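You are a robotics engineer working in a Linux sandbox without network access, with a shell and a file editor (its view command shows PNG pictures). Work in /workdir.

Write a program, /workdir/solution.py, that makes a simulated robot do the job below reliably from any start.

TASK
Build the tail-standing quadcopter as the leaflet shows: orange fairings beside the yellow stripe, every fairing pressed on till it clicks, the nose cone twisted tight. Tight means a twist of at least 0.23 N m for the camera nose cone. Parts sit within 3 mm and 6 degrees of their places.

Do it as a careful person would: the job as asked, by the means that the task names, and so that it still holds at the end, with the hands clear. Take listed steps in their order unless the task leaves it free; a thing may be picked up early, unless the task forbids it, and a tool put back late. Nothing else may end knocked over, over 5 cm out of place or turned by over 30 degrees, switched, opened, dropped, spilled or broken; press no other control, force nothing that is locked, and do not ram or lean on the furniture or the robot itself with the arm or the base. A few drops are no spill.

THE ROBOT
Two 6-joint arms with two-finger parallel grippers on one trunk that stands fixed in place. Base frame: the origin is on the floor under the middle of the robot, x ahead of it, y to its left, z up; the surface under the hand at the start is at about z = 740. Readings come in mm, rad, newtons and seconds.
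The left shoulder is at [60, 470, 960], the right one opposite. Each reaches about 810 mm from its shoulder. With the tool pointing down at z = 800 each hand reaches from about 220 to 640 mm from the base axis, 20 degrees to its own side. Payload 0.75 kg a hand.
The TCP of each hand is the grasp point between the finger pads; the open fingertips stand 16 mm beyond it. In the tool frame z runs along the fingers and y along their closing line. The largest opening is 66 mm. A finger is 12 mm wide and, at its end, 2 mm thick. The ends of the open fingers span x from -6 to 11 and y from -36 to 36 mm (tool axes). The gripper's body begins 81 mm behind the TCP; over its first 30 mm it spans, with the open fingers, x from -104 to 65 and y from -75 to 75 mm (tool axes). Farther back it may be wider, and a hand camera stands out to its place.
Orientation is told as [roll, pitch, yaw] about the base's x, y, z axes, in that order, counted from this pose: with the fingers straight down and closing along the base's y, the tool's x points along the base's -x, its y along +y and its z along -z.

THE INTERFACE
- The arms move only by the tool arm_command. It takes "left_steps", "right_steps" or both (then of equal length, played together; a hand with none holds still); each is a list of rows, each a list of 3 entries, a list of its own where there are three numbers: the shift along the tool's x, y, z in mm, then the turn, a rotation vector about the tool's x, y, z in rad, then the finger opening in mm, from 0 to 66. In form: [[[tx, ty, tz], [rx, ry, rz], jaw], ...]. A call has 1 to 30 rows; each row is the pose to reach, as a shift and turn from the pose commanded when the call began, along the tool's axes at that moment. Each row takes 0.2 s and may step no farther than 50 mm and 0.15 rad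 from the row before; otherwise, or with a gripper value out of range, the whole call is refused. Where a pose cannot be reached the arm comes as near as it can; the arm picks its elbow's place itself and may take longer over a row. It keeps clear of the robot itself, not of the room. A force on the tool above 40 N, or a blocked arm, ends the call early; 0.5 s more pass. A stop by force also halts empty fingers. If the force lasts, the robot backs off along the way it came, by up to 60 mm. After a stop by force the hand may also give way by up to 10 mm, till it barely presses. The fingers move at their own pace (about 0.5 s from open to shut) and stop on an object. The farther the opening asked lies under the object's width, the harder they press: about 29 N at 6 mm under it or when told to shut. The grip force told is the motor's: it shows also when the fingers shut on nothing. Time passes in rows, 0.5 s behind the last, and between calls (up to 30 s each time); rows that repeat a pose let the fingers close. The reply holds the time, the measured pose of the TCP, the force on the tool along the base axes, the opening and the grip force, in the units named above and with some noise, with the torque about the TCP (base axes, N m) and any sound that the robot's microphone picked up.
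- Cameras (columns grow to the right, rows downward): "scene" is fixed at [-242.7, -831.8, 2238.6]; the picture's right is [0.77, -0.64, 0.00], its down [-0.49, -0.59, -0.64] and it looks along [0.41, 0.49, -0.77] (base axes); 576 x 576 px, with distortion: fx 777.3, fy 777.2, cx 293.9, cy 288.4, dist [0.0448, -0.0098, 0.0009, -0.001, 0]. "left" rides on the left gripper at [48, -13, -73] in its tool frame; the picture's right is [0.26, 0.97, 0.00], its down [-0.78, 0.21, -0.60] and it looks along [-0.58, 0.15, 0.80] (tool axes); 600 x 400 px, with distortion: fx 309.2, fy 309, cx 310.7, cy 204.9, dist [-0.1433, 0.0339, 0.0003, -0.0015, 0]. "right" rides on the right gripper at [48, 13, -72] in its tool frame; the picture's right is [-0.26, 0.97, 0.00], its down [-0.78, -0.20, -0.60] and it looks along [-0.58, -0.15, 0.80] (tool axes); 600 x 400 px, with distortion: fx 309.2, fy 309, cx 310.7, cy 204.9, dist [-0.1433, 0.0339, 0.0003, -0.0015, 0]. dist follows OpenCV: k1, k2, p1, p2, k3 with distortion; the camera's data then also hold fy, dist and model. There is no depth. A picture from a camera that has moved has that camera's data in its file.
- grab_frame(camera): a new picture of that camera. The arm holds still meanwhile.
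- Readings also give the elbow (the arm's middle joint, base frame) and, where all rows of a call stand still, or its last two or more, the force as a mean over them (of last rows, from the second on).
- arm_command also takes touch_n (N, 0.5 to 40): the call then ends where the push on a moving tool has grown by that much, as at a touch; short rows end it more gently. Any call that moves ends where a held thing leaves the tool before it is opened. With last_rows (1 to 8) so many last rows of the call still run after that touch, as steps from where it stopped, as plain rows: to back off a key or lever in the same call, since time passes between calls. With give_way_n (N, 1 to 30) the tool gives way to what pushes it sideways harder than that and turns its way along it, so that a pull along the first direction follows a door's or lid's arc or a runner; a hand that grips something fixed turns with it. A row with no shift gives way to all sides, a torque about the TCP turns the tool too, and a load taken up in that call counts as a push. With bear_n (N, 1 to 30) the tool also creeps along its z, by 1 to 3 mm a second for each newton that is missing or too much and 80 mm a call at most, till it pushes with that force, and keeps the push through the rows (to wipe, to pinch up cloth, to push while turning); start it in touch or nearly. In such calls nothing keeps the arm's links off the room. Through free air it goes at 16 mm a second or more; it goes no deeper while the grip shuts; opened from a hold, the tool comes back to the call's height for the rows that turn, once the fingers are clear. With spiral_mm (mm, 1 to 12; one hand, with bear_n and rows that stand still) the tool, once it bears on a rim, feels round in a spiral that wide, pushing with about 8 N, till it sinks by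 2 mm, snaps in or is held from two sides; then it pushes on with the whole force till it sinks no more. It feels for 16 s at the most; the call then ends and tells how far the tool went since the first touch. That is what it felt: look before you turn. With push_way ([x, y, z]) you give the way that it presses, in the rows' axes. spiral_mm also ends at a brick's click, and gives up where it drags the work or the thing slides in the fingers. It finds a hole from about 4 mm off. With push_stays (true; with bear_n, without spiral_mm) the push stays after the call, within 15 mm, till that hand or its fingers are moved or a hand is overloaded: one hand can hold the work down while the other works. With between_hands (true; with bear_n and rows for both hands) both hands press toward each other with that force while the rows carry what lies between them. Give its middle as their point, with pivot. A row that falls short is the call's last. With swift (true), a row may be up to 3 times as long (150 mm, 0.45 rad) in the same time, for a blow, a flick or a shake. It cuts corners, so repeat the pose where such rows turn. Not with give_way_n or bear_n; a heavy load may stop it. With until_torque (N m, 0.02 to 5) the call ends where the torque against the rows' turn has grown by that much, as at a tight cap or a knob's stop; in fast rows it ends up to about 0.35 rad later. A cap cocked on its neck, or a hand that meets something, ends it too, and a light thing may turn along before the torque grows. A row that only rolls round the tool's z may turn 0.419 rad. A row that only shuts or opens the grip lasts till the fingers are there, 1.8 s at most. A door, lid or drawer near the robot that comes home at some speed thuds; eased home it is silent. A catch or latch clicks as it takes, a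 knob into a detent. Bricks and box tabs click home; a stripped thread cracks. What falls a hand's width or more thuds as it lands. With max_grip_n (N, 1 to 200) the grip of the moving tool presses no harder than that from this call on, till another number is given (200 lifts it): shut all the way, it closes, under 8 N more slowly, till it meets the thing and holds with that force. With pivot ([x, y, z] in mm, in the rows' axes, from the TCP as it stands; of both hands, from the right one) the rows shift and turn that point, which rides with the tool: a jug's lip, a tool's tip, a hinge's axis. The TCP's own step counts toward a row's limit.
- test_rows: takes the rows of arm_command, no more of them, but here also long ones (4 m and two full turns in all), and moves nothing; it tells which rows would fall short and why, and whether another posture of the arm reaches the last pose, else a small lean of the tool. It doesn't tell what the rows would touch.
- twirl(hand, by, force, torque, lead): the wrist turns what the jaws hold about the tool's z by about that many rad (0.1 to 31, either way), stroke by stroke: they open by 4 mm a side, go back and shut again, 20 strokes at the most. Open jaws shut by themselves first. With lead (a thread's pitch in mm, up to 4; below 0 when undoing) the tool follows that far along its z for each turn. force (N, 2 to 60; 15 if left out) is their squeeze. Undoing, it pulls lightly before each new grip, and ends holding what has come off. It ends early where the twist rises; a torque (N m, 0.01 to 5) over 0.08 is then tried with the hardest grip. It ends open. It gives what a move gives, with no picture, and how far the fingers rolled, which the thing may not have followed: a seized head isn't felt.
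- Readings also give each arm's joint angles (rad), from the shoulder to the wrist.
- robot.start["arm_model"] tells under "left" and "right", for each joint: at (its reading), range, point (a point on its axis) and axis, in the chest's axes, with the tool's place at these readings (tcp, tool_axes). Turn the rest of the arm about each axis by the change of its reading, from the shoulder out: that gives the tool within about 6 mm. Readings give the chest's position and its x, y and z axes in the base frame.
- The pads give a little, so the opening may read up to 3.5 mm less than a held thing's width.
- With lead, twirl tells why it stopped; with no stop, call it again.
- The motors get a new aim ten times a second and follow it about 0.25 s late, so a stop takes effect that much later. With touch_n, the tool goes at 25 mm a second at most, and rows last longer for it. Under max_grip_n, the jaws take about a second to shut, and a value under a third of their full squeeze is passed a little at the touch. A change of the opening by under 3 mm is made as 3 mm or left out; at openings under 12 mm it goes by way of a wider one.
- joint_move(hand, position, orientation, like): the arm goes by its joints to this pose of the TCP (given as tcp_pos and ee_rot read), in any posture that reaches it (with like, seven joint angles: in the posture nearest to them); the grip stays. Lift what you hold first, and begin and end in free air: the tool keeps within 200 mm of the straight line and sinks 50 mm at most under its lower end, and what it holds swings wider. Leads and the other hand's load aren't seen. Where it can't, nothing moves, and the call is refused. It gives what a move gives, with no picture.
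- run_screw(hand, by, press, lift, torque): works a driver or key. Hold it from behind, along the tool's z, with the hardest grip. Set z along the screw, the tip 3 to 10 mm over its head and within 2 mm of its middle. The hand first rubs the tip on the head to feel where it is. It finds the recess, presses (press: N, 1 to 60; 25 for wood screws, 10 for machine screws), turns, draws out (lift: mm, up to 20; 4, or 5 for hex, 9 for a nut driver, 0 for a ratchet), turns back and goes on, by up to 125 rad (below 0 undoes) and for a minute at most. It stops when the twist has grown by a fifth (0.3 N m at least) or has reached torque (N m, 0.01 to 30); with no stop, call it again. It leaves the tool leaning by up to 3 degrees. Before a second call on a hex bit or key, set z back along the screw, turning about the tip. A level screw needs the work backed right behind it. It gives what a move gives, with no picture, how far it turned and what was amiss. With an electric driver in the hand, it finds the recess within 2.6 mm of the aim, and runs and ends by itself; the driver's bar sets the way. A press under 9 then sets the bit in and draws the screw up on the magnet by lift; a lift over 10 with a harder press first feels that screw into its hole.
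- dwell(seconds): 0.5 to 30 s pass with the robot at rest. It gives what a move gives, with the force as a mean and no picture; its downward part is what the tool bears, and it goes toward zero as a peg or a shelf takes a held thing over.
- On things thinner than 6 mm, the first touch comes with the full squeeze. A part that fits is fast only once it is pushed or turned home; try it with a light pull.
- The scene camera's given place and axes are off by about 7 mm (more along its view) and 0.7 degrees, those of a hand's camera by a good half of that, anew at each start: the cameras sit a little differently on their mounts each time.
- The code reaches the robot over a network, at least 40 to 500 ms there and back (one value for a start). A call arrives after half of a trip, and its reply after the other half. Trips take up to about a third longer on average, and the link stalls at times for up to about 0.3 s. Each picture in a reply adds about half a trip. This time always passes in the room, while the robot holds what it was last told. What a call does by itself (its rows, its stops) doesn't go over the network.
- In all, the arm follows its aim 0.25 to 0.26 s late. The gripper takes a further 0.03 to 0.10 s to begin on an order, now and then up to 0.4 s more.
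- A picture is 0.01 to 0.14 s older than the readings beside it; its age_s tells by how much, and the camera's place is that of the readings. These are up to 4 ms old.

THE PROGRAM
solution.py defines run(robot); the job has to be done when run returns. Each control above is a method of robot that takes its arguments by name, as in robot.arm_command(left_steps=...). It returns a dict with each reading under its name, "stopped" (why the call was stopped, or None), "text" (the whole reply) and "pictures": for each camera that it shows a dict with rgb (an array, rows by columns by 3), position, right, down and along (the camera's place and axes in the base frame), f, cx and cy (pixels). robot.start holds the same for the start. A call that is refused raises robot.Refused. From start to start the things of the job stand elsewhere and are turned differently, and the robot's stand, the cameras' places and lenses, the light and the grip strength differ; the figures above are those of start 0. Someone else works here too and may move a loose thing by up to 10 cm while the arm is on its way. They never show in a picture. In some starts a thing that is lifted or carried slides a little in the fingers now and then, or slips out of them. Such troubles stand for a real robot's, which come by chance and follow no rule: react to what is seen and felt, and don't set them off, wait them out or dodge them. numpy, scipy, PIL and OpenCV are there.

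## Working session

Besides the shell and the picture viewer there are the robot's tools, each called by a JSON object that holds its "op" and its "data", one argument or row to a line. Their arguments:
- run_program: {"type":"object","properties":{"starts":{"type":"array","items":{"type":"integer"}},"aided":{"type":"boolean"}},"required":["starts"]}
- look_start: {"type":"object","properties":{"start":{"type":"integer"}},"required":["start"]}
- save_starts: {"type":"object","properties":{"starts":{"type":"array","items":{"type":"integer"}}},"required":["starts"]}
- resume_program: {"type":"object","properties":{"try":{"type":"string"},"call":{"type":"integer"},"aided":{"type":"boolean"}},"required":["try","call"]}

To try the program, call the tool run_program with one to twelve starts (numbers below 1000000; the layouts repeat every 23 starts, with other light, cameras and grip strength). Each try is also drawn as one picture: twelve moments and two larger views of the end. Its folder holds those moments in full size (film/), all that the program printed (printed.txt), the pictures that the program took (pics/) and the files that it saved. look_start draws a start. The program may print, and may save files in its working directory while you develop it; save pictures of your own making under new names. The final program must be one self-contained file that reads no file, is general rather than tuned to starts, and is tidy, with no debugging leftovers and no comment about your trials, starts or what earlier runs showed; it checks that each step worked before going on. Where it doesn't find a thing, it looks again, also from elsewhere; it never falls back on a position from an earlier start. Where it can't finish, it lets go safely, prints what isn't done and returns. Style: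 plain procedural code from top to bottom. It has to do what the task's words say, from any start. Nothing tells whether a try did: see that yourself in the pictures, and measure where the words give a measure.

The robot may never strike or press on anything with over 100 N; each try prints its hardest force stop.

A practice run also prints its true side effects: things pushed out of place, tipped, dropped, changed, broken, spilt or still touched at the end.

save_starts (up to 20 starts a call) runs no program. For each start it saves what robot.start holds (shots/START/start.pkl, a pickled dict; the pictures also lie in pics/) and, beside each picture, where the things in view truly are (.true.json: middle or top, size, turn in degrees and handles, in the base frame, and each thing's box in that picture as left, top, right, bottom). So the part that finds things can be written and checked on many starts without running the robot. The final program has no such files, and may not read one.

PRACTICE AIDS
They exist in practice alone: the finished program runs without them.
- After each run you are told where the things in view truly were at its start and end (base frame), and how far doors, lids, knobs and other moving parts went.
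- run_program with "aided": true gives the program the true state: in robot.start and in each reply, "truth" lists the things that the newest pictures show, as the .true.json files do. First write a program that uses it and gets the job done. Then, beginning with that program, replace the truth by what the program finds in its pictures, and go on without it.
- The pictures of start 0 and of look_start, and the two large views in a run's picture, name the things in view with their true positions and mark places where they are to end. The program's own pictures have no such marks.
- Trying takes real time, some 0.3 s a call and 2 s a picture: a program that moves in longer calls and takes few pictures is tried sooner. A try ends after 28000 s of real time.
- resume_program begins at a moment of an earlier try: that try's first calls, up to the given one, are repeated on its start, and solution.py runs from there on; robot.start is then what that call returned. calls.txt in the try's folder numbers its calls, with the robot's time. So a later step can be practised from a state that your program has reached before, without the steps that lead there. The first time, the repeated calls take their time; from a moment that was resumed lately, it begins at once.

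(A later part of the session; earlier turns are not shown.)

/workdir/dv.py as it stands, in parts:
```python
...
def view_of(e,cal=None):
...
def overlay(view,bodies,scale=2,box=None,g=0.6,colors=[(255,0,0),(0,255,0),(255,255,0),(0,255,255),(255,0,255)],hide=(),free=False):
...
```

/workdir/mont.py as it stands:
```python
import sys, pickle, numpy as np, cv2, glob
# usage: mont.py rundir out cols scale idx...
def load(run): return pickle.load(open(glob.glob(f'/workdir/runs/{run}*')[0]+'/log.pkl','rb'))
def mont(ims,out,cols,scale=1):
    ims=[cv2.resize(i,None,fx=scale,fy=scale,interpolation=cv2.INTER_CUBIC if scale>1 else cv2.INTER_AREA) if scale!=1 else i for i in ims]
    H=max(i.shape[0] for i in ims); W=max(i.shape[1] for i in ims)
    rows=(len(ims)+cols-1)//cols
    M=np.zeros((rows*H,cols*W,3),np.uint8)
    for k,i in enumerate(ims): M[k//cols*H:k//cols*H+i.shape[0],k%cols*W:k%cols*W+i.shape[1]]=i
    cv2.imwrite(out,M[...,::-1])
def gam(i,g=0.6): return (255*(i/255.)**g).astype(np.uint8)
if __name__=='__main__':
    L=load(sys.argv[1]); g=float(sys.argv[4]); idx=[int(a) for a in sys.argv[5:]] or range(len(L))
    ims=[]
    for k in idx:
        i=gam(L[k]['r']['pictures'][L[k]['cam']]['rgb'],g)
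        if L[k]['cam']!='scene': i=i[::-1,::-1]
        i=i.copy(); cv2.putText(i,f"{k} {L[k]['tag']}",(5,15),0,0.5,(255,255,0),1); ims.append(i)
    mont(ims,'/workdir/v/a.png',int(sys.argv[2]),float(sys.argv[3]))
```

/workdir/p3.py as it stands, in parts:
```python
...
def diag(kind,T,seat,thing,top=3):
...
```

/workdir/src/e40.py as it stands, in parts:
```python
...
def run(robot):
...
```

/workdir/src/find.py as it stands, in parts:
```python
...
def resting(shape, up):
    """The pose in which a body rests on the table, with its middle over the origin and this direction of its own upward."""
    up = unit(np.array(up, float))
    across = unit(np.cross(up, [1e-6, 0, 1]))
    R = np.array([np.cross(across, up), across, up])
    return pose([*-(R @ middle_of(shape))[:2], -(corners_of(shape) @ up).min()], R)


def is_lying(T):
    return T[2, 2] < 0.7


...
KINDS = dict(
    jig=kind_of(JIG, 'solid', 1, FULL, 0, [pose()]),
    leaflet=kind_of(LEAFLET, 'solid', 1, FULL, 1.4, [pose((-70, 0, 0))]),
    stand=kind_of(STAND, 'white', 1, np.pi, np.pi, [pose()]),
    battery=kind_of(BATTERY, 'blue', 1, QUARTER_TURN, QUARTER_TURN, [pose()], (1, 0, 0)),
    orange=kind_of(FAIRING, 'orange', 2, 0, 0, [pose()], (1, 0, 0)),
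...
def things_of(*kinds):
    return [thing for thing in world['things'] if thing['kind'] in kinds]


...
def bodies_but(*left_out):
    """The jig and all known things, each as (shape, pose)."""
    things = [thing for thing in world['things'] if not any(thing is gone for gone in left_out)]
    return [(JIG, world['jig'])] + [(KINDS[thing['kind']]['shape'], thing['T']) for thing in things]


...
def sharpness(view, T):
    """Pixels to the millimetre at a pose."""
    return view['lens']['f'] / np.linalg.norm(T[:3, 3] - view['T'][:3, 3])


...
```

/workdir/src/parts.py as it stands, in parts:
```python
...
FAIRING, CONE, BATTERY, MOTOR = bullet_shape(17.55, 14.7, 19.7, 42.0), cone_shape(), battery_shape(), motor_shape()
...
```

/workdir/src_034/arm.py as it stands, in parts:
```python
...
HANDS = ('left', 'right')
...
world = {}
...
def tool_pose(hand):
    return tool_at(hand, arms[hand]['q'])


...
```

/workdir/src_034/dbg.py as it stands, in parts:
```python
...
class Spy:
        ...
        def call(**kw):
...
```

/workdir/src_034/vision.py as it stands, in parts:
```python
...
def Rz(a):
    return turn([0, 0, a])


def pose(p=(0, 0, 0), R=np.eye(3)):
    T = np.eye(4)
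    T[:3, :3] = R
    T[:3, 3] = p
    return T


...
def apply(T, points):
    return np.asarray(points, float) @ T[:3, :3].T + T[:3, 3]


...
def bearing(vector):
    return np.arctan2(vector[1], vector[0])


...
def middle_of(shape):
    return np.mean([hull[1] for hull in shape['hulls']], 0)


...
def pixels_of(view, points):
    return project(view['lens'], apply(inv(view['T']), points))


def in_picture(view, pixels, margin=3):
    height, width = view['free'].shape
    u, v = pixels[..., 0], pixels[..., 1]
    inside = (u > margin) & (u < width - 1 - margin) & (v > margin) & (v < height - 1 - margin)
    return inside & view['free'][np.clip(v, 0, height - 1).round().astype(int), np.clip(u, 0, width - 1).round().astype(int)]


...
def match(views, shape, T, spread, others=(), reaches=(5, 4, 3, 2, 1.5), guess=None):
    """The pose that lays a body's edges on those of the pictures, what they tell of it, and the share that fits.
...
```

{"op": "run_program", "data": {
  "starts": [92,96,97,98,99,100]
}}

```text
start 92: the program ran to its end; ended at 511 s after 231 calls; force stops 0; side effects: none; picture: runs/035_start92/film.png
truly, at the start (base frame, mm): wing middle [564.0, 131.0, 772.0], turned 19.0 degrees; wing motor middle [451.0, -175.0, 771.0], turned -38.0 degrees; wing middle [473.0, 229.0, 772.0], turned -7.0 degrees; wing motor middle [418.0, -218.0, 771.0], turned -38.0 degrees; wing middle [404.0, 320.0, 772.0], turned -17.0 degrees; wing motor middle [385.0, -260.0, 771.0], turned -38.0 degrees; wing middle [532.0, 406.0, 772.0], turned -8.0 degrees; wing motor middle [352.0, -303.0, 771.0], turned -38.0 degrees; blue battery middle [682.0, -196.0, 777.0], turned -67.0 degrees; white fairing middle [612.0, -233.0, 761.0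], turned 1.0 degrees; white fairing middle [625.0, -387.0, 761.0], turned -30.0 degrees; orange fairing middle [551.0, -174.0, 761.0], turned 14.0 degrees; orange fairing middle [546.0, -271.0, 761.0], turned 6.0 degrees; camera nose cone middle [686.0, -299.0, 778.0], turned -77.0 degrees; striped fuselage middle [525.0, 0.0, 812.0], turned -90.0 degrees; motor stand middle [402.0, -239.0, 759.0], turned -128.0 degrees
truly, at the end (base frame, mm): wing middle [564.0, 131.0, 772.0], turned 19.0 degrees; wing motor middle [452.0, -176.0, 771.0], turned 22.0 degrees; wing middle [473.0, 229.0, 772.0], turned -7.0 degrees; wing motor middle [419.0, -219.0, 771.0], turned -38.0 degrees; wing middle [447.0, 308.0, 772.0], turned -17.0 degrees; wing motor middle [385.0, -262.0, 771.0], turned -38.0 degrees; wing middle [532.0, 406.0, 772.0], turned -8.0 degrees; wing motor middle [352.0, -304.0, 771.0], turned -38.0 degrees; blue battery middle [680.0, -197.0, 777.0], turned -67.0 degrees; white fairing middle [515.0, -363.0, 759.0], turned -60.0 degrees; white fairing middle [625.0, -387.0, 761.0], turned -30.0 degrees; orange fairing middle [551.0, -174.0, 761.0], turned 14.0 degrees; orange fairing middle [546.0, -271.0, 761.0], turned 6.0 degrees; camera nose cone middle [686.0, -299.0, 778.0], turned -77.0 degrees
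wing  8s  left [] 8s
white  12s w2 w3  left [] 83s
motor  7s m1  left [] 148s
battery  7s  left [] 7s
cone no pick
real 534 {'joint_move': 2, 'arm_command': 368, 'grab_frame': 71, 'dwell': 10}

start 96: the program ran to its end; ended at 554 s after 247 calls; force stops 0; side effects: none; picture: runs/035_start96/film.png
truly, at the start (base frame, mm): wing middle [468.0, 154.0, 772.0], turned -32.0 degrees; wing motor middle [382.0, -145.0, 771.0], turned 11.0 degrees; wing middle [546.0, 243.0, 772.0], turned 7.0 degrees; wing motor middle [393.0, -198.0, 771.0], turned 11.0 degrees; wing middle [514.0, 309.0, 772.0], turned -4.0 degrees; wing motor middle [403.0, -251.0, 771.0], turned 11.0 degrees; wing middle [519.0, 402.0, 772.0], turned 7.0 degrees; wing motor middle [414.0, -304.0, 771.0], turned 11.0 degrees; blue battery middle [633.0, -116.0, 777.0], turned -31.0 degrees; white fairing middle [624.0, -238.0, 761.0], turned -10.0 degrees; white fairing middle [692.0, -352.0, 761.0], turned 18.0 degrees; orange fairing middle [541.0, -186.0, 761.0], turned -6.0 degrees; orange fairing middle [568.0, -260.0, 761.0], turned 4.0 degrees; camera nose cone middle [722.0, -230.0, 778.0], turned -85.0 degrees; motor stand middle [398.0, -225.0, 759.0], turned -79.0 degrees; striped fuselage middle [525.0, 0.0, 812.0], turned -90.0 degrees
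truly, at the end (base frame, mm): wing middle [468.0, 154.0, 772.0], turned -32.0 degrees; wing motor middle [381.0, -145.0, 771.0], turned 164.0 degrees; wing middle [546.0, 243.0, 772.0], turned 7.0 degrees; wing motor middle [392.0, -198.0, 771.0], turned 12.0 degrees; wing middle [514.0, 309.0, 772.0], turned -4.0 degrees; wing motor middle [403.0, -251.0, 771.0], turned 12.0 degrees; wing middle [561.0, 405.0, 772.0], turned 7.0 degrees; wing motor middle [414.0, -304.0, 771.0], turned 12.0 degrees; blue battery middle [297.0, 116.0, 777.0], turned -150.0 degrees; white fairing middle [571.0, -298.0, 758.0], turned 147.0 degrees; white fairing middle [692.0, -352.0, 761.0], turned 18.0 degrees; orange fairing middle [525.0, -217.0, 761.0], turned 10.0 degrees; orange fairing middle [568.0, -260.0, 761.0], turned 5.0 degrees; camera nose cone middle [570.0, -363.0, 778.0], turned 85.0 degrees
white  7s  left [] 7s
wing  7s  left [] 7s
cone  8s c3  left [] 47s
battery  8s b2  left [] 54s
motor  11s m1  left [] 70s
real 566 {'joint_move': 1, 'arm_command': 383, 'grab_frame': 84, 'dwell': 10}

start 97: the program ran to its end; ended at 523 s after 249 calls; force stops 0; side effects: none; picture: runs/035_start97/film.png
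truly, at the start (base frame, mm): wing middle [620.0, 151.0, 772.0], turned -18.0 degrees; wing motor middle [348.0, -184.0, 771.0], turned 29.0 degrees; wing middle [609.0, 235.0, 772.0], turned 4.0 degrees; wing motor middle [374.0, -232.0, 771.0], turned 29.0 degrees; wing middle [501.0, 263.0, 772.0], turned 11.0 degrees; wing motor middle [401.0, -279.0, 771.0], turned 29.0 degrees; wing middle [538.0, 354.0, 772.0], turned 2.0 degrees; wing motor middle [427.0, -326.0, 771.0], turned 29.0 degrees; blue battery middle [682.0, -186.0, 777.0], turned -64.0 degrees; white fairing middle [522.0, -156.0, 761.0], turned -19.0 degrees; white fairing middle [634.0, -365.0, 761.0], turned 27.0 degrees; orange fairing middle [618.0, -174.0, 761.0], turned -27.0 degrees; orange fairing middle [584.0, -258.0, 761.0], turned 24.0 degrees; camera nose cone middle [692.0, -262.0, 778.0], turned -86.0 degrees; striped fuselage middle [525.0, 0.0, 812.0], turned -90.0 degrees; scrap tray middle [545.0, -980.0, 752.0], turned -90.0 degrees
truly, at the end (base frame, mm): wing middle [620.0, 151.0, 772.0], turned -18.0 degrees; wing motor middle [265.0, -156.0, 764.0], turned 13.0 degrees; wing middle [609.0, 235.0, 772.0], turned 4.0 degrees; wing motor middle [374.0, -232.0, 771.0], turned 30.0 degrees; wing middle [501.0, 263.0, 772.0], turned 11.0 degrees; wing motor middle [401.0, -279.0, 771.0], turned 30.0 degrees; wing middle [543.0, 354.0, 772.0], turned 3.0 degrees; wing motor middle [427.0, -326.0, 771.0], turned 30.0 degrees; blue battery middle [680.0, -188.0, 777.0], turned -65.0 degrees; white fairing middle [508.0, -147.0, 761.0], turned -20.0 degrees; white fairing middle [634.0, -365.0, 761.0], turned 27.0 degrees; orange fairing middle [618.0, -174.0, 761.0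], turned -27.0 degrees; orange fairing middle [584.0, -258.0, 761.0], turned 24.0 degrees; camera nose cone middle [709.0, -251.0, 778.0], turned -86.0 degrees; motor stand middle [387.0, -255.0, 759.0], turned -60.0 degrees
white  6s  left [] 6s
cone  6s  left [] 6s
motor missing 239s  left [] 239s
battery  6s  left [] 6s
wing  6s  left [] 6s
real 527 {'joint_move': 1, 'arm_command': 335, 'grab_frame': 96, 'dwell': 5}

start 98: the program ran to its end; ended at 846 s after 344 calls; force stops 0; side effects: none; picture: runs/035_start98/film.png
truly, at the start (base frame, mm): wing middle [440.0, 158.0, 772.0], turned -28.0 degrees; wing motor middle [366.0, -152.0, 771.0], turned 20.0 degrees; wing middle [437.0, 233.0, 772.0], turned -1.0 degrees; wing motor middle [384.0, -202.0, 771.0], turned 20.0 degrees; wing middle [554.0, 243.0, 772.0], turned -9.0 degrees; wing motor middle [403.0, -253.0, 771.0], turned 20.0 degrees; wing middle [543.0, 391.0, 772.0], turned 28.0 degrees; wing motor middle [422.0, -304.0, 771.0], turned 20.0 degrees; blue battery middle [680.0, -55.0, 777.0], turned -67.0 degrees; white fairing middle [569.0, -222.0, 761.0], turned 29.0 degrees; white fairing middle [500.0, -263.0, 761.0], turned -18.0 degrees; orange fairing middle [633.0, -112.0, 761.0], turned 31.0 degrees; orange fairing middle [585.0, -321.0, 761.0], turned 37.0 degrees; camera nose cone middle [678.0, -189.0, 778.0], turned -73.0 degrees; motor stand middle [394.0, -228.0, 759.0], turned -70.0 degrees; striped fuselage middle [525.0, 0.0, 812.0], turned -90.0 degrees
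truly, at the end (base frame, mm): wing middle [440.0, 158.0, 772.0], turned -28.0 degrees; wing motor middle [270.0, -84.0, 753.0], turned 19.0 degrees; wing middle [437.0, 233.0, 772.0], turned -1.0 degrees; wing motor middle [384.0, -203.0, 771.0], turned 20.0 degrees; wing middle [556.0, 243.0, 772.0], turned -9.0 degrees; wing motor middle [403.0, -253.0, 771.0], turned 20.0 degrees; wing middle [543.0, 391.0, 772.0], turned 28.0 degrees; wing motor middle [422.0, -304.0, 771.0], turned 20.0 degrees; blue battery middle [701.0, -109.0, 754.0], turned -38.0 degrees; white fairing middle [569.0, -222.0, 757.0], turned 4.0 degrees; white fairing middle [500.0, -263.0, 761.0], turned -18.0 degrees; orange fairing middle [292.0, -52.0, 761.0], turned -20.0 degrees; orange fairing middle [585.0, -321.0, 761.0], turned 37.0 degrees; camera nose cone middle [297.0, 153.0, 778.0], turned -30.0 degrees
wing  7s  left [] 7s
battery  13s b0  left [] 53s
white  8s w0 w1 w1 w4 w2 left ['white', 'battery'] 195s
cone  8s NOPLAN left ['white', 'battery'] 8s
motor  8s NOPLAN left ['white', 'battery', 'motor'] 8s
real 882 {'joint_move': 2, 'arm_command': 588, 'grab_frame': 139, 'dwell': 15}

start 99: the program ran to its end; ended at 446 s after 204 calls; force stops 0; side effects: none; picture: runs/035_start99/film.png
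truly, at the start (base frame, mm): wing middle [568.0, 129.0, 772.0], turned -24.0 degrees; wing motor middle [452.0, -129.0, 771.0], turned -22.0 degrees; wing middle [428.0, 209.0, 772.0], turned -9.0 degrees; wing motor middle [432.0, -179.0, 771.0], turned -22.0 degrees; wing middle [430.0, 287.0, 772.0], turned 19.0 degrees; wing motor middle [412.0, -229.0, 771.0], turned -22.0 degrees; wing middle [599.0, 374.0, 772.0], turned -7.0 degrees; wing motor middle [391.0, -279.0, 771.0], turned -22.0 degrees; blue battery middle [662.0, -153.0, 777.0], turned -15.0 degrees; white fairing middle [528.0, -246.0, 761.0], turned -4.0 degrees; white fairing middle [498.0, -364.0, 761.0], turned -8.0 degrees; orange fairing middle [574.0, -153.0, 761.0], turned -2.0 degrees; orange fairing middle [536.0, -302.0, 761.0], turned 15.0 degrees; camera nose cone middle [649.0, -291.0, 778.0], turned -70.0 degrees; motor stand middle [422.0, -204.0, 759.0], turned -112.0 degrees; striped fuselage middle [525.0, 0.0, 812.0], turned -90.0 degrees
truly, at the end (base frame, mm): wing middle [568.0, 129.0, 772.0], turned -24.0 degrees; wing motor middle [456.0, -130.0, 771.0], turned 101.0 degrees; wing middle [386.0, 218.0, 772.0], turned -10.0 degrees; wing motor middle [435.0, -180.0, 771.0], turned -23.0 degrees; wing middle [430.0, 287.0, 772.0], turned 19.0 degrees; wing motor middle [413.0, -230.0, 771.0], turned -23.0 degrees; wing middle [599.0, 374.0, 772.0], turned -7.0 degrees; wing motor middle [392.0, -279.0, 771.0], turned -23.0 degrees; blue battery middle [662.0, -153.0, 777.0], turned -15.0 degrees; white fairing middle [528.0, -246.0, 761.0], turned -4.0 degrees; white fairing middle [292.0, 122.0, 761.0], turned 174.0 degrees; orange fairing middle [574.0, -153.0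, 761.0], turned -2.0 degrees; orange fairing middle [536.0, -302.0, 761.0], turned 15.0 degrees; camera nose cone middle [649.0, -291.0, 778.0], turned -70.0 degrees
wing  4s  left [] 4s
motor  6s m4 m1  left [] 87s
white  12s w1 w1 w1  left [] 103s
battery no pick
cone no pick
real 476 {'joint_move': 1, 'arm_command': 296, 'grab_frame': 72, 'dwell': 8}

start 100: the program ran to its end; ended at 733 s after 334 calls; force stops 0; side effects: none; picture: runs/035_start100/film.png
truly, at the start (base frame, mm): wing middle [437.0, 128.0, 772.0], turned -13.0 degrees; wing motor middle [417.0, -146.0, 771.0], turned -2.0 degrees; wing middle [521.0, 229.0, 772.0], turned -21.0 degrees; wing motor middle [415.0, -200.0, 771.0], turned -2.0 degrees; wing middle [446.0, 296.0, 772.0], turned 2.0 degrees; wing motor middle [413.0, -254.0, 771.0], turned -2.0 degrees; wing middle [526.0, 404.0, 772.0], turned -10.0 degrees; wing motor middle [411.0, -308.0, 771.0], turned -2.0 degrees; blue battery middle [641.0, -121.0, 777.0], turned -55.0 degrees; white fairing middle [605.0, -233.0, 761.0], turned -13.0 degrees; white fairing middle [584.0, -405.0, 761.0], turned -28.0 degrees; orange fairing middle [511.0, -179.0, 761.0], turned 30.0 degrees; orange fairing middle [601.0, -327.0, 761.0], turned -30.0 degrees; camera nose cone middle [738.0, -232.0, 778.0], turned -129.0 degrees; striped fuselage middle [525.0, 0.0, 812.0], turned -90.0 degrees; motor stand middle [414.0, -227.0, 759.0], turned -92.0 degrees
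truly, at the end (base frame, mm): wing middle [401.0, 138.0, 772.0], turned -14.0 degrees; wing motor middle [418.0, -146.0, 771.0], turned -1.0 degrees; wing middle [521.0, 229.0, 772.0], turned -21.0 degrees; wing motor middle [417.0, -200.0, 771.0], turned -1.0 degrees; wing middle [446.0, 296.0, 772.0], turned 2.0 degrees; wing motor middle [416.0, -254.0, 771.0], turned -1.0 degrees; wing middle [526.0, 404.0, 772.0], turned -10.0 degrees; wing motor middle [411.0, -311.0, 787.0], turned -89.0 degrees; blue battery middle [347.0, 60.0, 777.0], turned 32.0 degrees; white fairing middle [605.0, -233.0, 761.0], turned -13.0 degrees; white fairing middle [586.0, -391.0, 761.0], turned -29.0 degrees; orange fairing middle [475.0, -131.0, 757.0], turned -77.0 degrees; orange fairing middle [601.0, -327.0, 761.0], turned -30.0 degrees; camera nose cone middle [738.0, -232.0, 778.0], turned -129.0 degrees
cone no pick
wing  5s  left [] 5s
motor  7s m1  left [] 340s
white  8s  left [] 8s
battery  8s b1 b1  left [] 87s
real 833 {'joint_move': 1, 'arm_command': 608, 'grab_frame': 104, 'dwell': 9}
```

```bash
cd /workdir && for s in 92 96 98 99 100; do echo == $s; grep -E "MOVE|DROP|gone|not |replan|no station|set aside|!!|found|reconsid|held up|gripped|fitted" runs/035_start$s/notes.txt | awk '$1>52' | cut -c1-100 | sed 's/MOVE/\nMOVE/' | tr '\n' ';' | sed 's/;[0-9]* ;/\n/g' | awk '/DROP|(8|9|0) *$/ || 1' | grep -v "None" | cut -c1-420; echo; done
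```

```text
== 92
60 gripped wing left 11.40 27.50;64 DROP wing [395.1 322.5 837.9];65 !!  heard: thud;70 found left wing [407.6 319.6 739.9] [0.00 0.00 1.0] 1.43 0.76;81 gripped white right 34.10 27.00;85 DROP white [551.8 -245.8 810.0];93 found right white [673.0 -257.7 759.0] [-1.0 0.03 -0.00] 1.14 0.50
MOVE white right (table,295,180,0,z1.0) 1.82 56.00 [673.0 -257.7 759.0];103 gripped white right 33.00 26.50;105 no station;105 set aside (table,515,-379,86,z-0.8) 0.77;114 gone white [514.7 -402.3 757.8] 1.37;114 found right white [521.6 -385.9 757.0] [-0.20 1.0 -0.02] 1.24 0.69
MOVE white right (table,295,120,0,z1.0) 2.50 62.00 [521.6 -385.9 757.0];119 gone white [519.9 -386.1 757.0] 2.18;119 found right white [517.7 -363.7 740.4] [-0.00 -0.00 1.0] 1.06 0.76;119 not sighted white;130 gripped motor right 12.50 26.50;134 DROP motor [391.3 -205.2 861.7];140 found right motor [353.0 -211.6 753.2] [-0.9 0.5 0.13] 1.26 0.64
MOVE motor right (stand,3) 0.71 62.00 [353.0 -211.6 753.2];148 gripped motor right 12.50 26.80;207 fitted (stand,3) True True [0.8 -0.5 -0.3 0.00 -0.00 1.3];217 gripped battery right 26.90 27.30;220 DROP battery [682.5 -198.8 796.7];226 found right battery [683.1 -198.9 738.9] [0.00 0.00 1.0] 1.10 0.88;229 replan cone [1.1 -0.9 -0.3 -0.00 0.00 0.6] inf;

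== 96
83 gripped white right 33.20 25.10;87 DROP white [560.1 -280.7 833.3];93 found right white [613.2 -291.7 740.6] [-0.00 0.00 1.0] 1.08 0.81;102 gripped wing left 11.50 24.50;106 DROP wing [498.7 400.8 833.2];107 !!  heard: thud;112 found left wing [514.3 401.6 740.2] [0.00 0.00 1.0] 1.38 0.65;122 gripped cone right 55.00 25.10;126 DROP cone [633.2 -254.3 834.6];132 gone white [613.2 -291.7 740.6] 0.67;132 found right 
MOVE cone right (table,570,-360,-90,z1.0) 3.43 50.00 [775.8 -194.6 774.3];140 gripped cone right 54.80 25.00;165 gripped battery right 27.00 25.50;169 DROP battery [532.4 -196.3 843.7];175 gone orange [540.5 -184.6 740.7] 0.92;175 found right battery [573.0 -95.0 755.7] [-0.5 -0.8 -0.04] 0.86 0.74;175 found right orange [524.7 -214.7 740.7] [0.00 -0.00 1.0] 1.82 0.97;175 found right white [575.1 -297.8 740.6] [-0.00 
MOVE battery right (table,295,120,30,z1.0) 1.65 62.00 [573.0 -95.0 755.7];185 gripped battery right 27.00 24.60;205 gripped motor right 12.20 24.60;209 DROP motor [300.0 -115.9 888.1];210 !!  heard: thud;217 found right motor [331.3 -206.4 755.7] [-0.3 0.9 0.13] 1.23 0.61
MOVE motor left (stand,0) 0.98 44.00 [331.3 -206.4 755.7];227 gripped motor left 12.50 24.40;245 fitted (stand,0) True True [0.7 -0.10 0.3 -0.01 -0.00 2.9];

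== 98
159 gripped wing left 11.30 33.70;162 DROP wing [517.7 239.2 801.5];168 found left wing [518.2 240.5 738.9] [0.00 0.00 1.0] 1.14 0.58;178 gripped battery right 27.00 33.10;182 DROP battery [719.3 -63.2 828.3];190 gone orange [635.0 -126.0 738.3] 1.09;190 found right battery [726.6 -90.3 748.7] [-0.5 -0.9 -0.02] 1.13 0.93;190 found right orange [598.5 -156.0 739.3] [0.00 -0.00 1.0] 1.48 1.00
MOVE cone right (table,295,120,60,z1.0) 0.35 33.00 [677.5 -203.9 738.7];193 gone battery [726.6 -90.3 748.7] 0.37;198 gripped cone right 54.80 32.80;218 gripped white right 33.60 33.30;222 DROP white [567.0 -250.7 825.3];228 found right white [558.3 -145.7 757.5] [0.05 -1.0 -0.02] 1.50 0.81
MOVE orange right (table,295,-60,0,z1.0) 0.16 12.00 [600.7 -157.1 739.2];231 found right battery [725.6 -90.7 749.0] [-0.5 -0.9 -0.02] 1.13 0.94;238 gripped orange right 33.10 32.50
MOVE white right (table,570,-480,0,z1.0) 1.14 56.00 [558.2 -146.9 755.1];255 replan white [-7.0 0.5 0.3 0.12 0.00 0.24] inf
MOVE white right (table,570,-480,0,z1.0) 1.38 44.00 [551.3 -146.4 755.4];266 gripped white right 34.20 32.80;268 no station;268 set aside (table,597,-180,179,z-0.4) 0.64
MOVE white right (table,570,-480,0,z1.0) 4.19 62.00 [598.2 -179.2 757.9];287 gripped white right 32.80 33.20;289 no station;289 set aside (table,557,-218,-60,z-0.5) 0.58
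MOVE white right (table,570,-180,0,z1.0) 2.39 44.00 [557.5 -216.0 758.8];304 replan white [-1.3 -0.5 -1.6 0.01 0.01 0.04] inf;313 gripped cone left 53.60 32.70;317 DROP cone [299.5 140.8 829.2];323 found left cone [302.9 145.1 739.4] [-0.00 0.00 1.0] 1.21 0.46;332 gripped motor right 12.50 33.10;336 DROP motor [302.8 -188.2 863.9];337 !!  heard: thud;342 found right motor [273.7 -97.2 753.1] [0.3 -0.9 0.13] 0.85 0.45

== 99
58 gripped wing left 11.30 29.60;62 DROP wing [372.6 219.7 836.1];67 found left wing [346.9 226.5 739.2] [0.00 -0.00 1.0] 0.97 0.48;78 gripped motor right 12.50 30.40;82 DROP motor [363.0 -120.7 891.8];83 !!  heard: thud;88 found right motor [394.4 -141.6 754.4] [0.9 -0.4 0.12] 1.16 0.59
MOVE motor right (table,300,-477,-150,z0.1) 4.13 75.00 [394.4 -141.6 754.4];96 gripped motor right 21.40 30.00
MOVE motor right (stand,3) 0.81 50.00 [300.2 -477.1 755.6];115 gripped motor right 12.50 29.80;129 fitted (stand,3) True True [-0.18 0.7 0.09 0.00 0.00 -2.6];138 gripped white right 33.10 30.00;142 DROP white [505.9 -380.4 835.3];150 found right white [465.1 -298.5 757.0] [-0.22 -1.0 0.04] 1.17 0.70
MOVE white right (table,295,120,0,z1.0) 0.59 50.00 [465.1 -298.5 757.0];153 gone white [465.1 -298.5 757.0] 1.40;153 found right white [452.6 -298.2 756.9] [0.4 -0.9 -0.03] 1.31 0.67;153 not sighted white
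MOVE white right (table,295,120,0,z1.0) 0.62 50.00 [452.6 -298.2 756.9];163 gripped white right 33.10 29.90;165 no station;165 set aside (table,460,-401,-90,z-0.8) 0.47
MOVE white right (table,295,120,0,z1.0) 1.22 56.00 [460.9 -380.0 759.6];182 gripped white right 33.10 30.10;199 reconsidered battery [2.3 4.1 -2.1 -0.00 0.00 0.11];199 replan battery [2.5 2.6 -2.3 -0.00 0.00 0.22] inf;202 replan cone [-1.3 0.11 1.7 0.00 0.00 0.6] 0.63;

== 100
58 replan cone [-3.2 -2.4 0.9 -0.00 0.00 -0.4] 3.47;68 gripped wing left 11.50 32.80;72 DROP wing [383.7 140.5 860.4];77 found left wing [360.8 147.2 738.5] [-0.00 -0.00 1.0] 0.97 0.56;86 gripped motor right 12.40 33.60;90 DROP motor [315.4 -305.1 890.4];91 !!  heard: thud;96 found right motor [355.9 -324.4 752.6] [-1.0 -0.05 0.16] 0.92 0.59
MOVE motor right (stand,3) 1.24 62.00 [355.9 -324.4 752.6];104 gripped motor right 12.40 32.80;170 set aside (stand,3) 1.29;237 not placeable;264 gripped white right 32.90 32.30;268 DROP white [588.2 -396.6 828.6];274 found right white [587.4 -393.7 739.4] [0.00 -0.00 1.0] 1.79 1.00;282 gripped battery right 26.90 33.20;286 DROP battery [543.0 -187.2 830.6];292 gone orange [513.0 -181.0 738.6] 0.77;292 found right ba
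MOVE battery right (table,515,-240,0,z1.0) 0.75 56.00 [624.1 -107.5 757.2];300 gripped battery right 26.90 33.60;312 gone battery [513.8 -240.3 739.1] 1.27;312 found right battery [525.4 -192.4 755.7] [-0.10 -1.0 0.01] 1.25 0.97
MOVE battery right (table,350,60,30,z1.0) 0.72 50.00 [525.4 -192.4 755.7];320 gripped battery right 26.90 33.40;
```

```bash
cd /workdir && cat m4.py | head -20; python3 m4.py 035_start92/93 035_start92/98 035_start92/100 035_start92/105 035_start92/119 035_start96/93 035_start96/175 035_start98/261 035_start98/268 035_start99/150 035_start99/158 035_start99/165
```

```text
from dv import *
ims=[]
for a in sys.argv[1:]:
    s,n=a.split('/'); run=s if '_' in s else '026_start'+s
    e=[e for e in load(run) if e['n']==int(n)][0]; v=view_of(e)
    ims.append(overlay(v,bodies_but(),1,free=True))
mont(ims,'v/a.png',2)Traceback (most recent call last):
  File "/workdir/m4.py", line 5, in <module>
    e=[e for e in load(run) if e['n']==int(n)][0]; v=view_of(e)
      ~~~~~~~~~~~~~~~~~~~~~~~~~~~~~~~~~~~~~~~~^^^
IndexError: list index out of range
```

View /workdir/v/a.png

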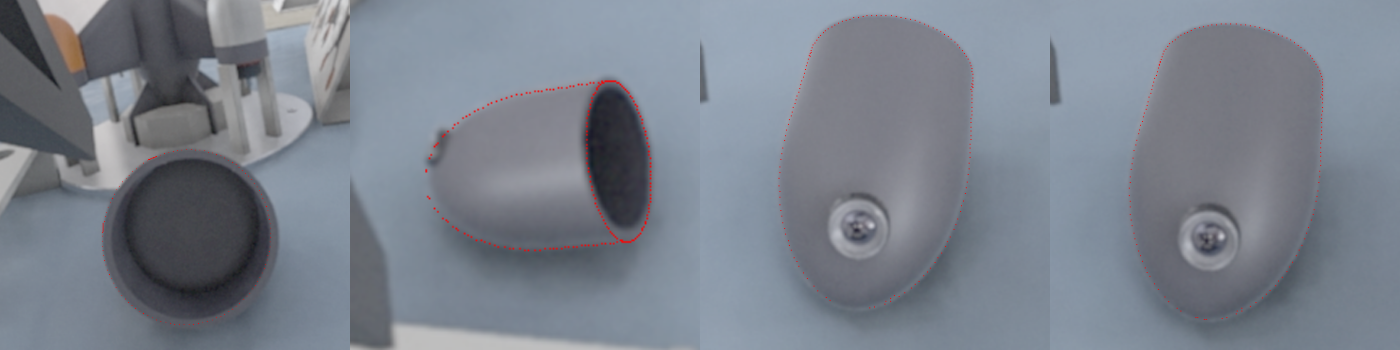

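```bash
cd /workdir && cat > cr.py <<'EOF'
# cr.py cols size mm RUN/call[:kind] ... crops around the thing of that kind nearest the tool (state after the picture)
from dv import *
cols,size,mm=map(int,sys.argv[1:4]); ims=[]; LL={}; run=None
for a in sys.argv[4:]:
    a,_,kind=a.partition(':'); r,_,n=a.rpartition('/'); run=r or run
    if run not in LL: LL={run:load(run)}
    e=min(LL[run],key=lambda e:abs(e['n']-int(n))); v=view_of(e); c=e['cam']
    if 'after' in e: world.update(copy.deepcopy(e['after'])[0])
    tip=apply(tool_pose(c),[0,0,40]) if c in HANDS else world['jig'][:3,3]
    ts=[apply(t['T'],middle_of(KINDS[t['kind']]['shape'])) for t in world['things'] if t['kind']==kind or not kind]
    ts=[p for p in ts if in_picture(v,pixels_of(v,p[None]))[0]] or [tip]
    p=min(ts,key=lambda p:np.linalg.norm(p-tip)); w=min(mm*sharpness(v,pose(p)),399)
    im=cv2.resize(overlay(v,bodies_but(),3,(p,w,w),0.55),(size,size),interpolation=cv2.INTER_AREA); cv2.putText(im,'%s/%d'%(run[9:],e['n']),(2,12),0,0.45,(255,255,0)); ims.append(im)
mont(ims,'v/a.png',cols)
EOF
python3 cr.py 5 280 90 035_start92/93:white 98:white 100:white 105:white 119:white 035_start96/93:white 175:white 035_start98/261:white 268:white 035_start99/150:white 158:white 165:white 184:white 035_start98/282:white 289:white
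```

```text
(no output)
```

View /workdir/v/a.png

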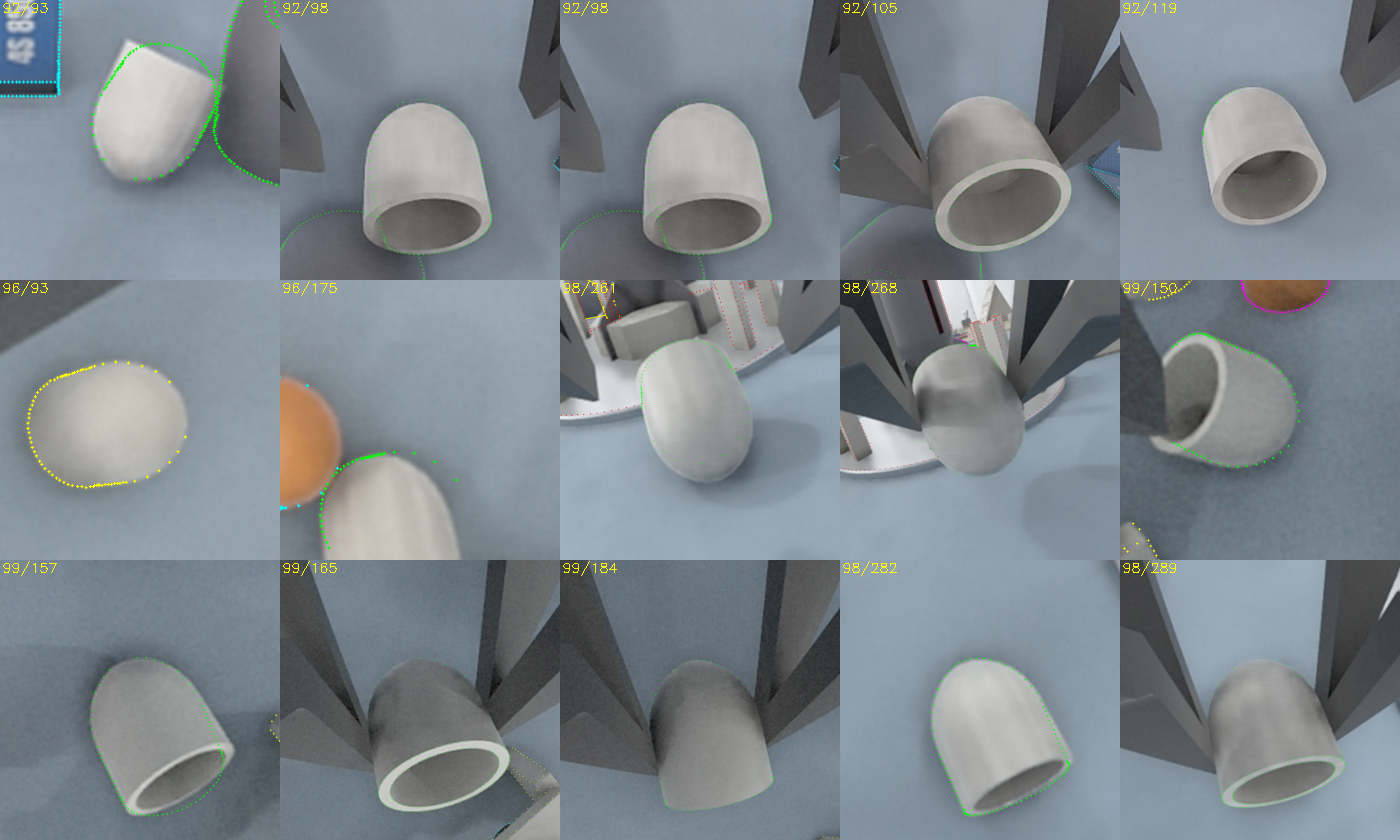

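```bash
cd /workdir && grep -E "held white" runs/035_start9[289]/notes.txt | cut -c14-120; sed -n '/^def visible_edges/,$p' src/vision.py
```

```text
t92/notes.txt:83 held white [-0.4 -0.3 1.5 -0.02 0.02 0.00] 0.93 53.11
t92/notes.txt:105 held white [20.2 2.2 8.4 0.09 -0.9 -0.01] 0.99 121.25
t92/notes.txt:107 held white [-0.02 -0.01 0.07 -0.00 -0.00 0.00] 0.99 121.52
t98/notes.txt:220 held white [0.4 -0.17 0.6 0.01 -0.01 -0.00] 0.89 45.44
t98/notes.txt:268 held white [5.5 -0.3 4.4 -0.04 -0.4 0.01] 0.82 40.15
t98/notes.txt:271 held white [-0.22 -0.18 -0.03 -0.01 -0.03 0.00] 0.88 42.18
t98/notes.txt:289 held white [12.7 0.23 2.4 0.00 -0.4 -0.00] 0.94 142.39
t98/notes.txt:292 held white [-0.15 0.02 0.08 -0.00 -0.00 0.00] 0.99 149.72
t99/notes.txt:140 held white [0.3 -0.4 -0.09 -0.01 -0.01 0.00] 0.92 49.42
t99/notes.txt:165 held white [18.8 0.24 7.8 0.01 -0.8 -0.00] 0.97 135.24
t99/notes.txt:167 held white [-0.06 0.01 0.02 0.00 0.00 0.00] 0.96 135.51
t99/notes.txt:184 held white [0.20 0.16 -0.04 0.01 -0.01 -0.00] 0.79 51.44
t99/notes.txt:187 held white [-0.23 -0.05 0.05 -0.00 0.01 0.00] 0.85 55.41
def visible_edges(view, shape, T, bodies):
    """Edge samples of one body that this view should show: indices, points, pixels and normals in the picture."""
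    eye = view['T'][:3, 3]
    points, tangents = edges_seen_from(shape, apply(inv(T), eye))
    to_camera = inv(view['T']) @ T
    X = apply(to_camera, points)
    pixels = project(view['lens'], X)
    along = project(view['lens'], X + 0.1 * tangents @ to_camera[:3, :3].T) - pixels
    speed = np.linalg.norm(along, axis=1) * np.linalg.norm(X, axis=1) / (0.1 * view['lens']['f'])
    keep = np.flatnonzero((X[:, 2] > 15) & (speed > 0.2) & in_picture(view, pixels))
    keep = keep[~hidden(apply(T, points[keep]), eye, bodies)]
    return keep, points[keep], pixels[keep], unit(along[keep, ::-1] * [1, -1])


def edge_strength(view, pixels, normals, reach):
    """Contrast across each edge sample, at half-pixel offsets along its normal."""
    offsets = np.arange(-2 * reach - 4, 2 * reach + 5) * 0.5
    line = pixels[:, None] + offsets[None, :, None] * normals[:, None]
    side = normals[:, None, ::-1] * [1, -1]
    tone = sum(sample(view['tone'], line + k * side) for k in (-1.2, 0, 1.2)) / 3
    change = np.linalg.norm(tone[:, 3:] - tone[:, :-3], axis=2) / np.sqrt(3)
    level = (tone[:, 3:] + tone[:, :-3]).mean(2) / 2
    return (offsets[3:] + offsets[:-3]) / 2, change, level


def find_edges(view, pixels, normals, reach):
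    """Offset to the likeliest edge within reach pixels of each sample, and how much to trust it."""
    offsets, change, level = edge_strength(view, pixels, normals, int(np.ceil(reach)))
    middle = change[:, 1:-1]
    clear = np.clip((middle - 1.0) / (4 + 0.06 * level[:, 1:-1]), 0, None)
    peak = (middle >= change[:, :-2]) & (middle > change[:, 2:])
    worth = peak * clear / (1 + 0.5 * clear) * np.exp(-(offsets[1:-1] / reach) ** 2)
    k = worth.argmax(1)
    n = np.arange(len(k))
    a, b, c = change[n, k], change[n, k + 1], change[n, k + 2]
    offset = offsets[k + 1] + 0.5 * np.clip(0.5 * (a - c) / np.minimum(a - 2 * b + c, -1e-6), -0.5, 0.5)
    return offset, np.minimum(clear[n, k], 1) ** 2 * (worth[n, k] > 0)


def pixel_slopes(view, points, normals):
    """How far each point moves along its normal in the picture per mm along the base axes."""
    base = pixels_of(view, points)
    return np.stack([((pixels_of(view, points + 0.01 * axis) - base) * normals).sum(1) / 0.01 for axis in np.eye(3)], 1)


def edge_maps(view, blur):
    """Edge contrast for eight directions of the normal, saturated so that faint edges count too."""
    if blur not in view:
        tone = cv2.GaussianBlur(view['rgb'], (0, 0), 1.0)
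        gx, gy = (cv2.Sobel(tone, cv2.CV_32F, *d, scale=0.125) for d in ((1, 0), (0, 1)))
        xx, xy, yy = (gx * gx).mean(2), (gx * gy).mean(2), (gy * gy).mean(2)
        size = np.sqrt(xx + yy)
        clear = np.clip((size - 0.6) / (1.5 + 0.025 * tone.mean(2)), 0, 1) * view['free']
        angle = 0.5 * np.arctan2(2 * xy, xx - yy)
        maps = [(clear * np.cos(angle - k * np.pi / 8) ** 12).astype(np.float32) for k in range(8)]
        view[blur] = np.array([cv2.GaussianBlur(m, (0, 0), blur) - cv2.GaussianBlur(m, (0, 0), 3 * blur + 3) for m in maps])
    return view[blur]


def edge_score(view, pixels, normals, blur):
    """Mean edge response for sets of samples; the last axis but one runs over the samples."""
    maps = edge_maps(view, blur)
    way = np.round(np.arctan2(normals[..., 1], normals[..., 0]) * 8 / np.pi).astype(int) % 8
    u = np.clip(pixels[..., 0] + 0.5, 0, maps.shape[2] - 1).astype(int)
    v = np.clip(pixels[..., 1] + 0.5, 0, maps.shape[1] - 1).astype(int)
    return (maps[way, v, u] * in_picture(view, pixels, 1)).mean(-1)


def edge_terms(view, shape, T, bodies, reach):
    """For one body in one view: offsets of the edges found, their weights, and their slopes by a nudge of the body."""
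    _, points, pixels, normals = visible_edges(view, shape, T, bodies)
    if len(points) < 6:
        return np.zeros((0, 6)), np.zeros(0), np.zeros(0)
    offsets, weights = find_edges(view, pixels, normals, reach)
    points = apply(T, points)
    slopes = pixel_slopes(view, points, normals)
    return np.c_[slopes, np.cross(points - T[:3, 3], slopes)], offsets, weights


def match(views, shape, T, spread, others=(), reaches=(5, 4, 3, 2, 1.5), guess=None):
    """The pose that lays a body's edges on those of the pictures, what they tell of it, and the share that fits.

    spread is the covariance of the nudge that may lead from the guess to the true pose."""
    guess = T if guess is None else guess
    belief = np.linalg.inv(spread)
    for reach in reaches:
        terms = [edge_terms(view, shape, T, [(shape, T)] + list(others), reach) for view in views]
        J, offsets, weights = (np.concatenate(part) for part in zip(*terms))
        step, misfit, known = np.zeros(6), offsets, np.zeros((6, 6))
        for k in range(5):
            width = max(0.6, reach / (1 + 0.7 * k))
            trust = weights / (1 + (misfit / width) ** 2) ** 2 / width ** 2
            known = J.T @ (J * trust[:, None])
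            step = np.linalg.solve(known + belief, J.T @ (trust * offsets) - belief @ gap(T, guess))
            misfit = offsets - J @ step
        T = nudged(T, step)
    good = (weights * (np.abs(misfit) < 0.7)).sum()
    return dict(T=T, known=known, share=good / max(len(weights), 1), count=good)


def spread_of(shift, angle):
    return np.diag(np.r_[np.ones(3) * shift, np.ones(3) * angle] ** 2)
```

```bash
cd /workdir && cat > q2.py <<'EOF'
from dv import *
ims=[]
for run,ns in (('035_start92',(93,98,101,114,119)),('035_start99',(150,153,157,160,175,179)),('035_start98',(228,255,261,277,282,298,304)),('035_start96',(175,))):
  L=load(run)
  for n in ns:
    e=min(L,key=lambda e:abs(e['n']-n)); v=view_of(e); world.update(copy.deepcopy(e['after'])[0])
    ws=things_of('white'); tip=apply(tool_pose(e['cam']),[0,0,40]); t=min(ws,key=lambda t:np.linalg.norm(t['T'][:3,3]-tip)-200*is_lying(t['T'])); o=bodies_but(t)
    m=apply(t['T'],middle_of(FAIRING)); res=[]
    for tilt in (0,0.35,0.7,1.05):
      for yaw in np.arange(0,6.2,0.35):
        T=pose((m[0],m[1],world['jig'][2,3]),Rz(yaw))@resting(FAIRING,(np.cos(tilt),0,-np.sin(tilt)))
        lever=np.eye(6); lever[:3,3:]=np.cross(T[:3,:3]@middle_of(FAIRING),np.eye(3)).T
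        f=match([v],FAIRING,T,lever@np.diag([4,4,0.8,.15,.15,.15])**2@lever.T,o,np.geomspace(9,1.5,6)); res.append(f)
    f=max(res,key=lambda f:f['count']); print(run[9:],e['n'],'tilt %.2f share %.2f count %.0f'%(-np.arcsin(f['T'][2,2]),f['share'],f['count']),apply(f['T'],middle_of(FAIRING))-[0,0,world['jig'][2,3]],'yaw %.0f'%np.degrees(bearing(f['T'][:3,2])),'| had %.2f %.0f'%(t['fit']['share'],t['fit']['count']))
EOF
python3 q2.py
```

```text
92 93 tilt 0.90 share 0.99 count 168 [ 648.01 -255.58   12.53] yaw 160 | had 0.50 40
92 98 tilt 0.89 share 0.90 count 156 [ 647.84 -255.06   12.03] yaw 160 | had 0.62 55
92 98 tilt 0.89 share 0.90 count 156 [ 647.84 -255.06   12.03] yaw 160 | had 0.62 55
92 114 tilt 0.89 share 0.94 count 166 [ 516.57 -359.26   11.8 ] yaw 96 | had 0.69 61
92 119 tilt 0.89 share 0.91 count 156 [ 516.76 -359.4    12.24] yaw 96 | had 0.76 42
99 150 tilt 0.88 share 1.00 count 125 [ 462.87 -323.88   12.62] yaw -49 | had 0.70 39
99 153 tilt 0.88 share 0.99 count 174 [ 463.73 -323.1    12.17] yaw -48 | had 0.67 60
99 157 tilt 0.88 share 0.97 count 172 [ 464.19 -323.09   12.16] yaw -48 | had 0.50 43
99 159 tilt 0.88 share 1.00 count 176 [ 463.52 -323.33   12.07] yaw -48 | had 0.53 48
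99 174 tilt 0.14 share 1.00 count 87 [ 460.67 -409.09   16.31] yaw -91 | had 0.98 83
99 179 tilt 0.16 share 0.99 count 89 [ 460.8  -408.83   15.37] yaw -91 | had 0.97 88
98 228 tilt 0.49 share 0.83 count 151 [ 560.3  -174.45   13.93] yaw -82 | had 0.81 73
98 255 tilt 0.54 share 0.89 count 161 [ 554.7  -175.46   13.37] yaw -82 | had 0.71 65
98 261 tilt 0.54 share 0.74 count 63 [ 555.05 -175.49   13.3 ] yaw -83 | had 0.34 25
98 278 tilt 0.52 share 0.98 count 85 [ 569.46 -178.65   13.05] yaw -173 | had 0.48 38
98 282 tilt 0.49 share 0.72 count 127 [ 568.96 -178.06   13.29] yaw -173 | had 0.68 62
98 299 tilt 0.49 share 0.91 count 154 [ 571.61 -240.9    13.57] yaw -60 | had 0.51 45
98 304 tilt 0.57 share 0.73 count 121 [ 571.03 -240.37   13.98] yaw -60 | had 0.46 40
96 175 tilt 1.14 share 0.60 count 64 [ 573.49 -296.48   12.83] yaw -40 | had 0.68 27
```

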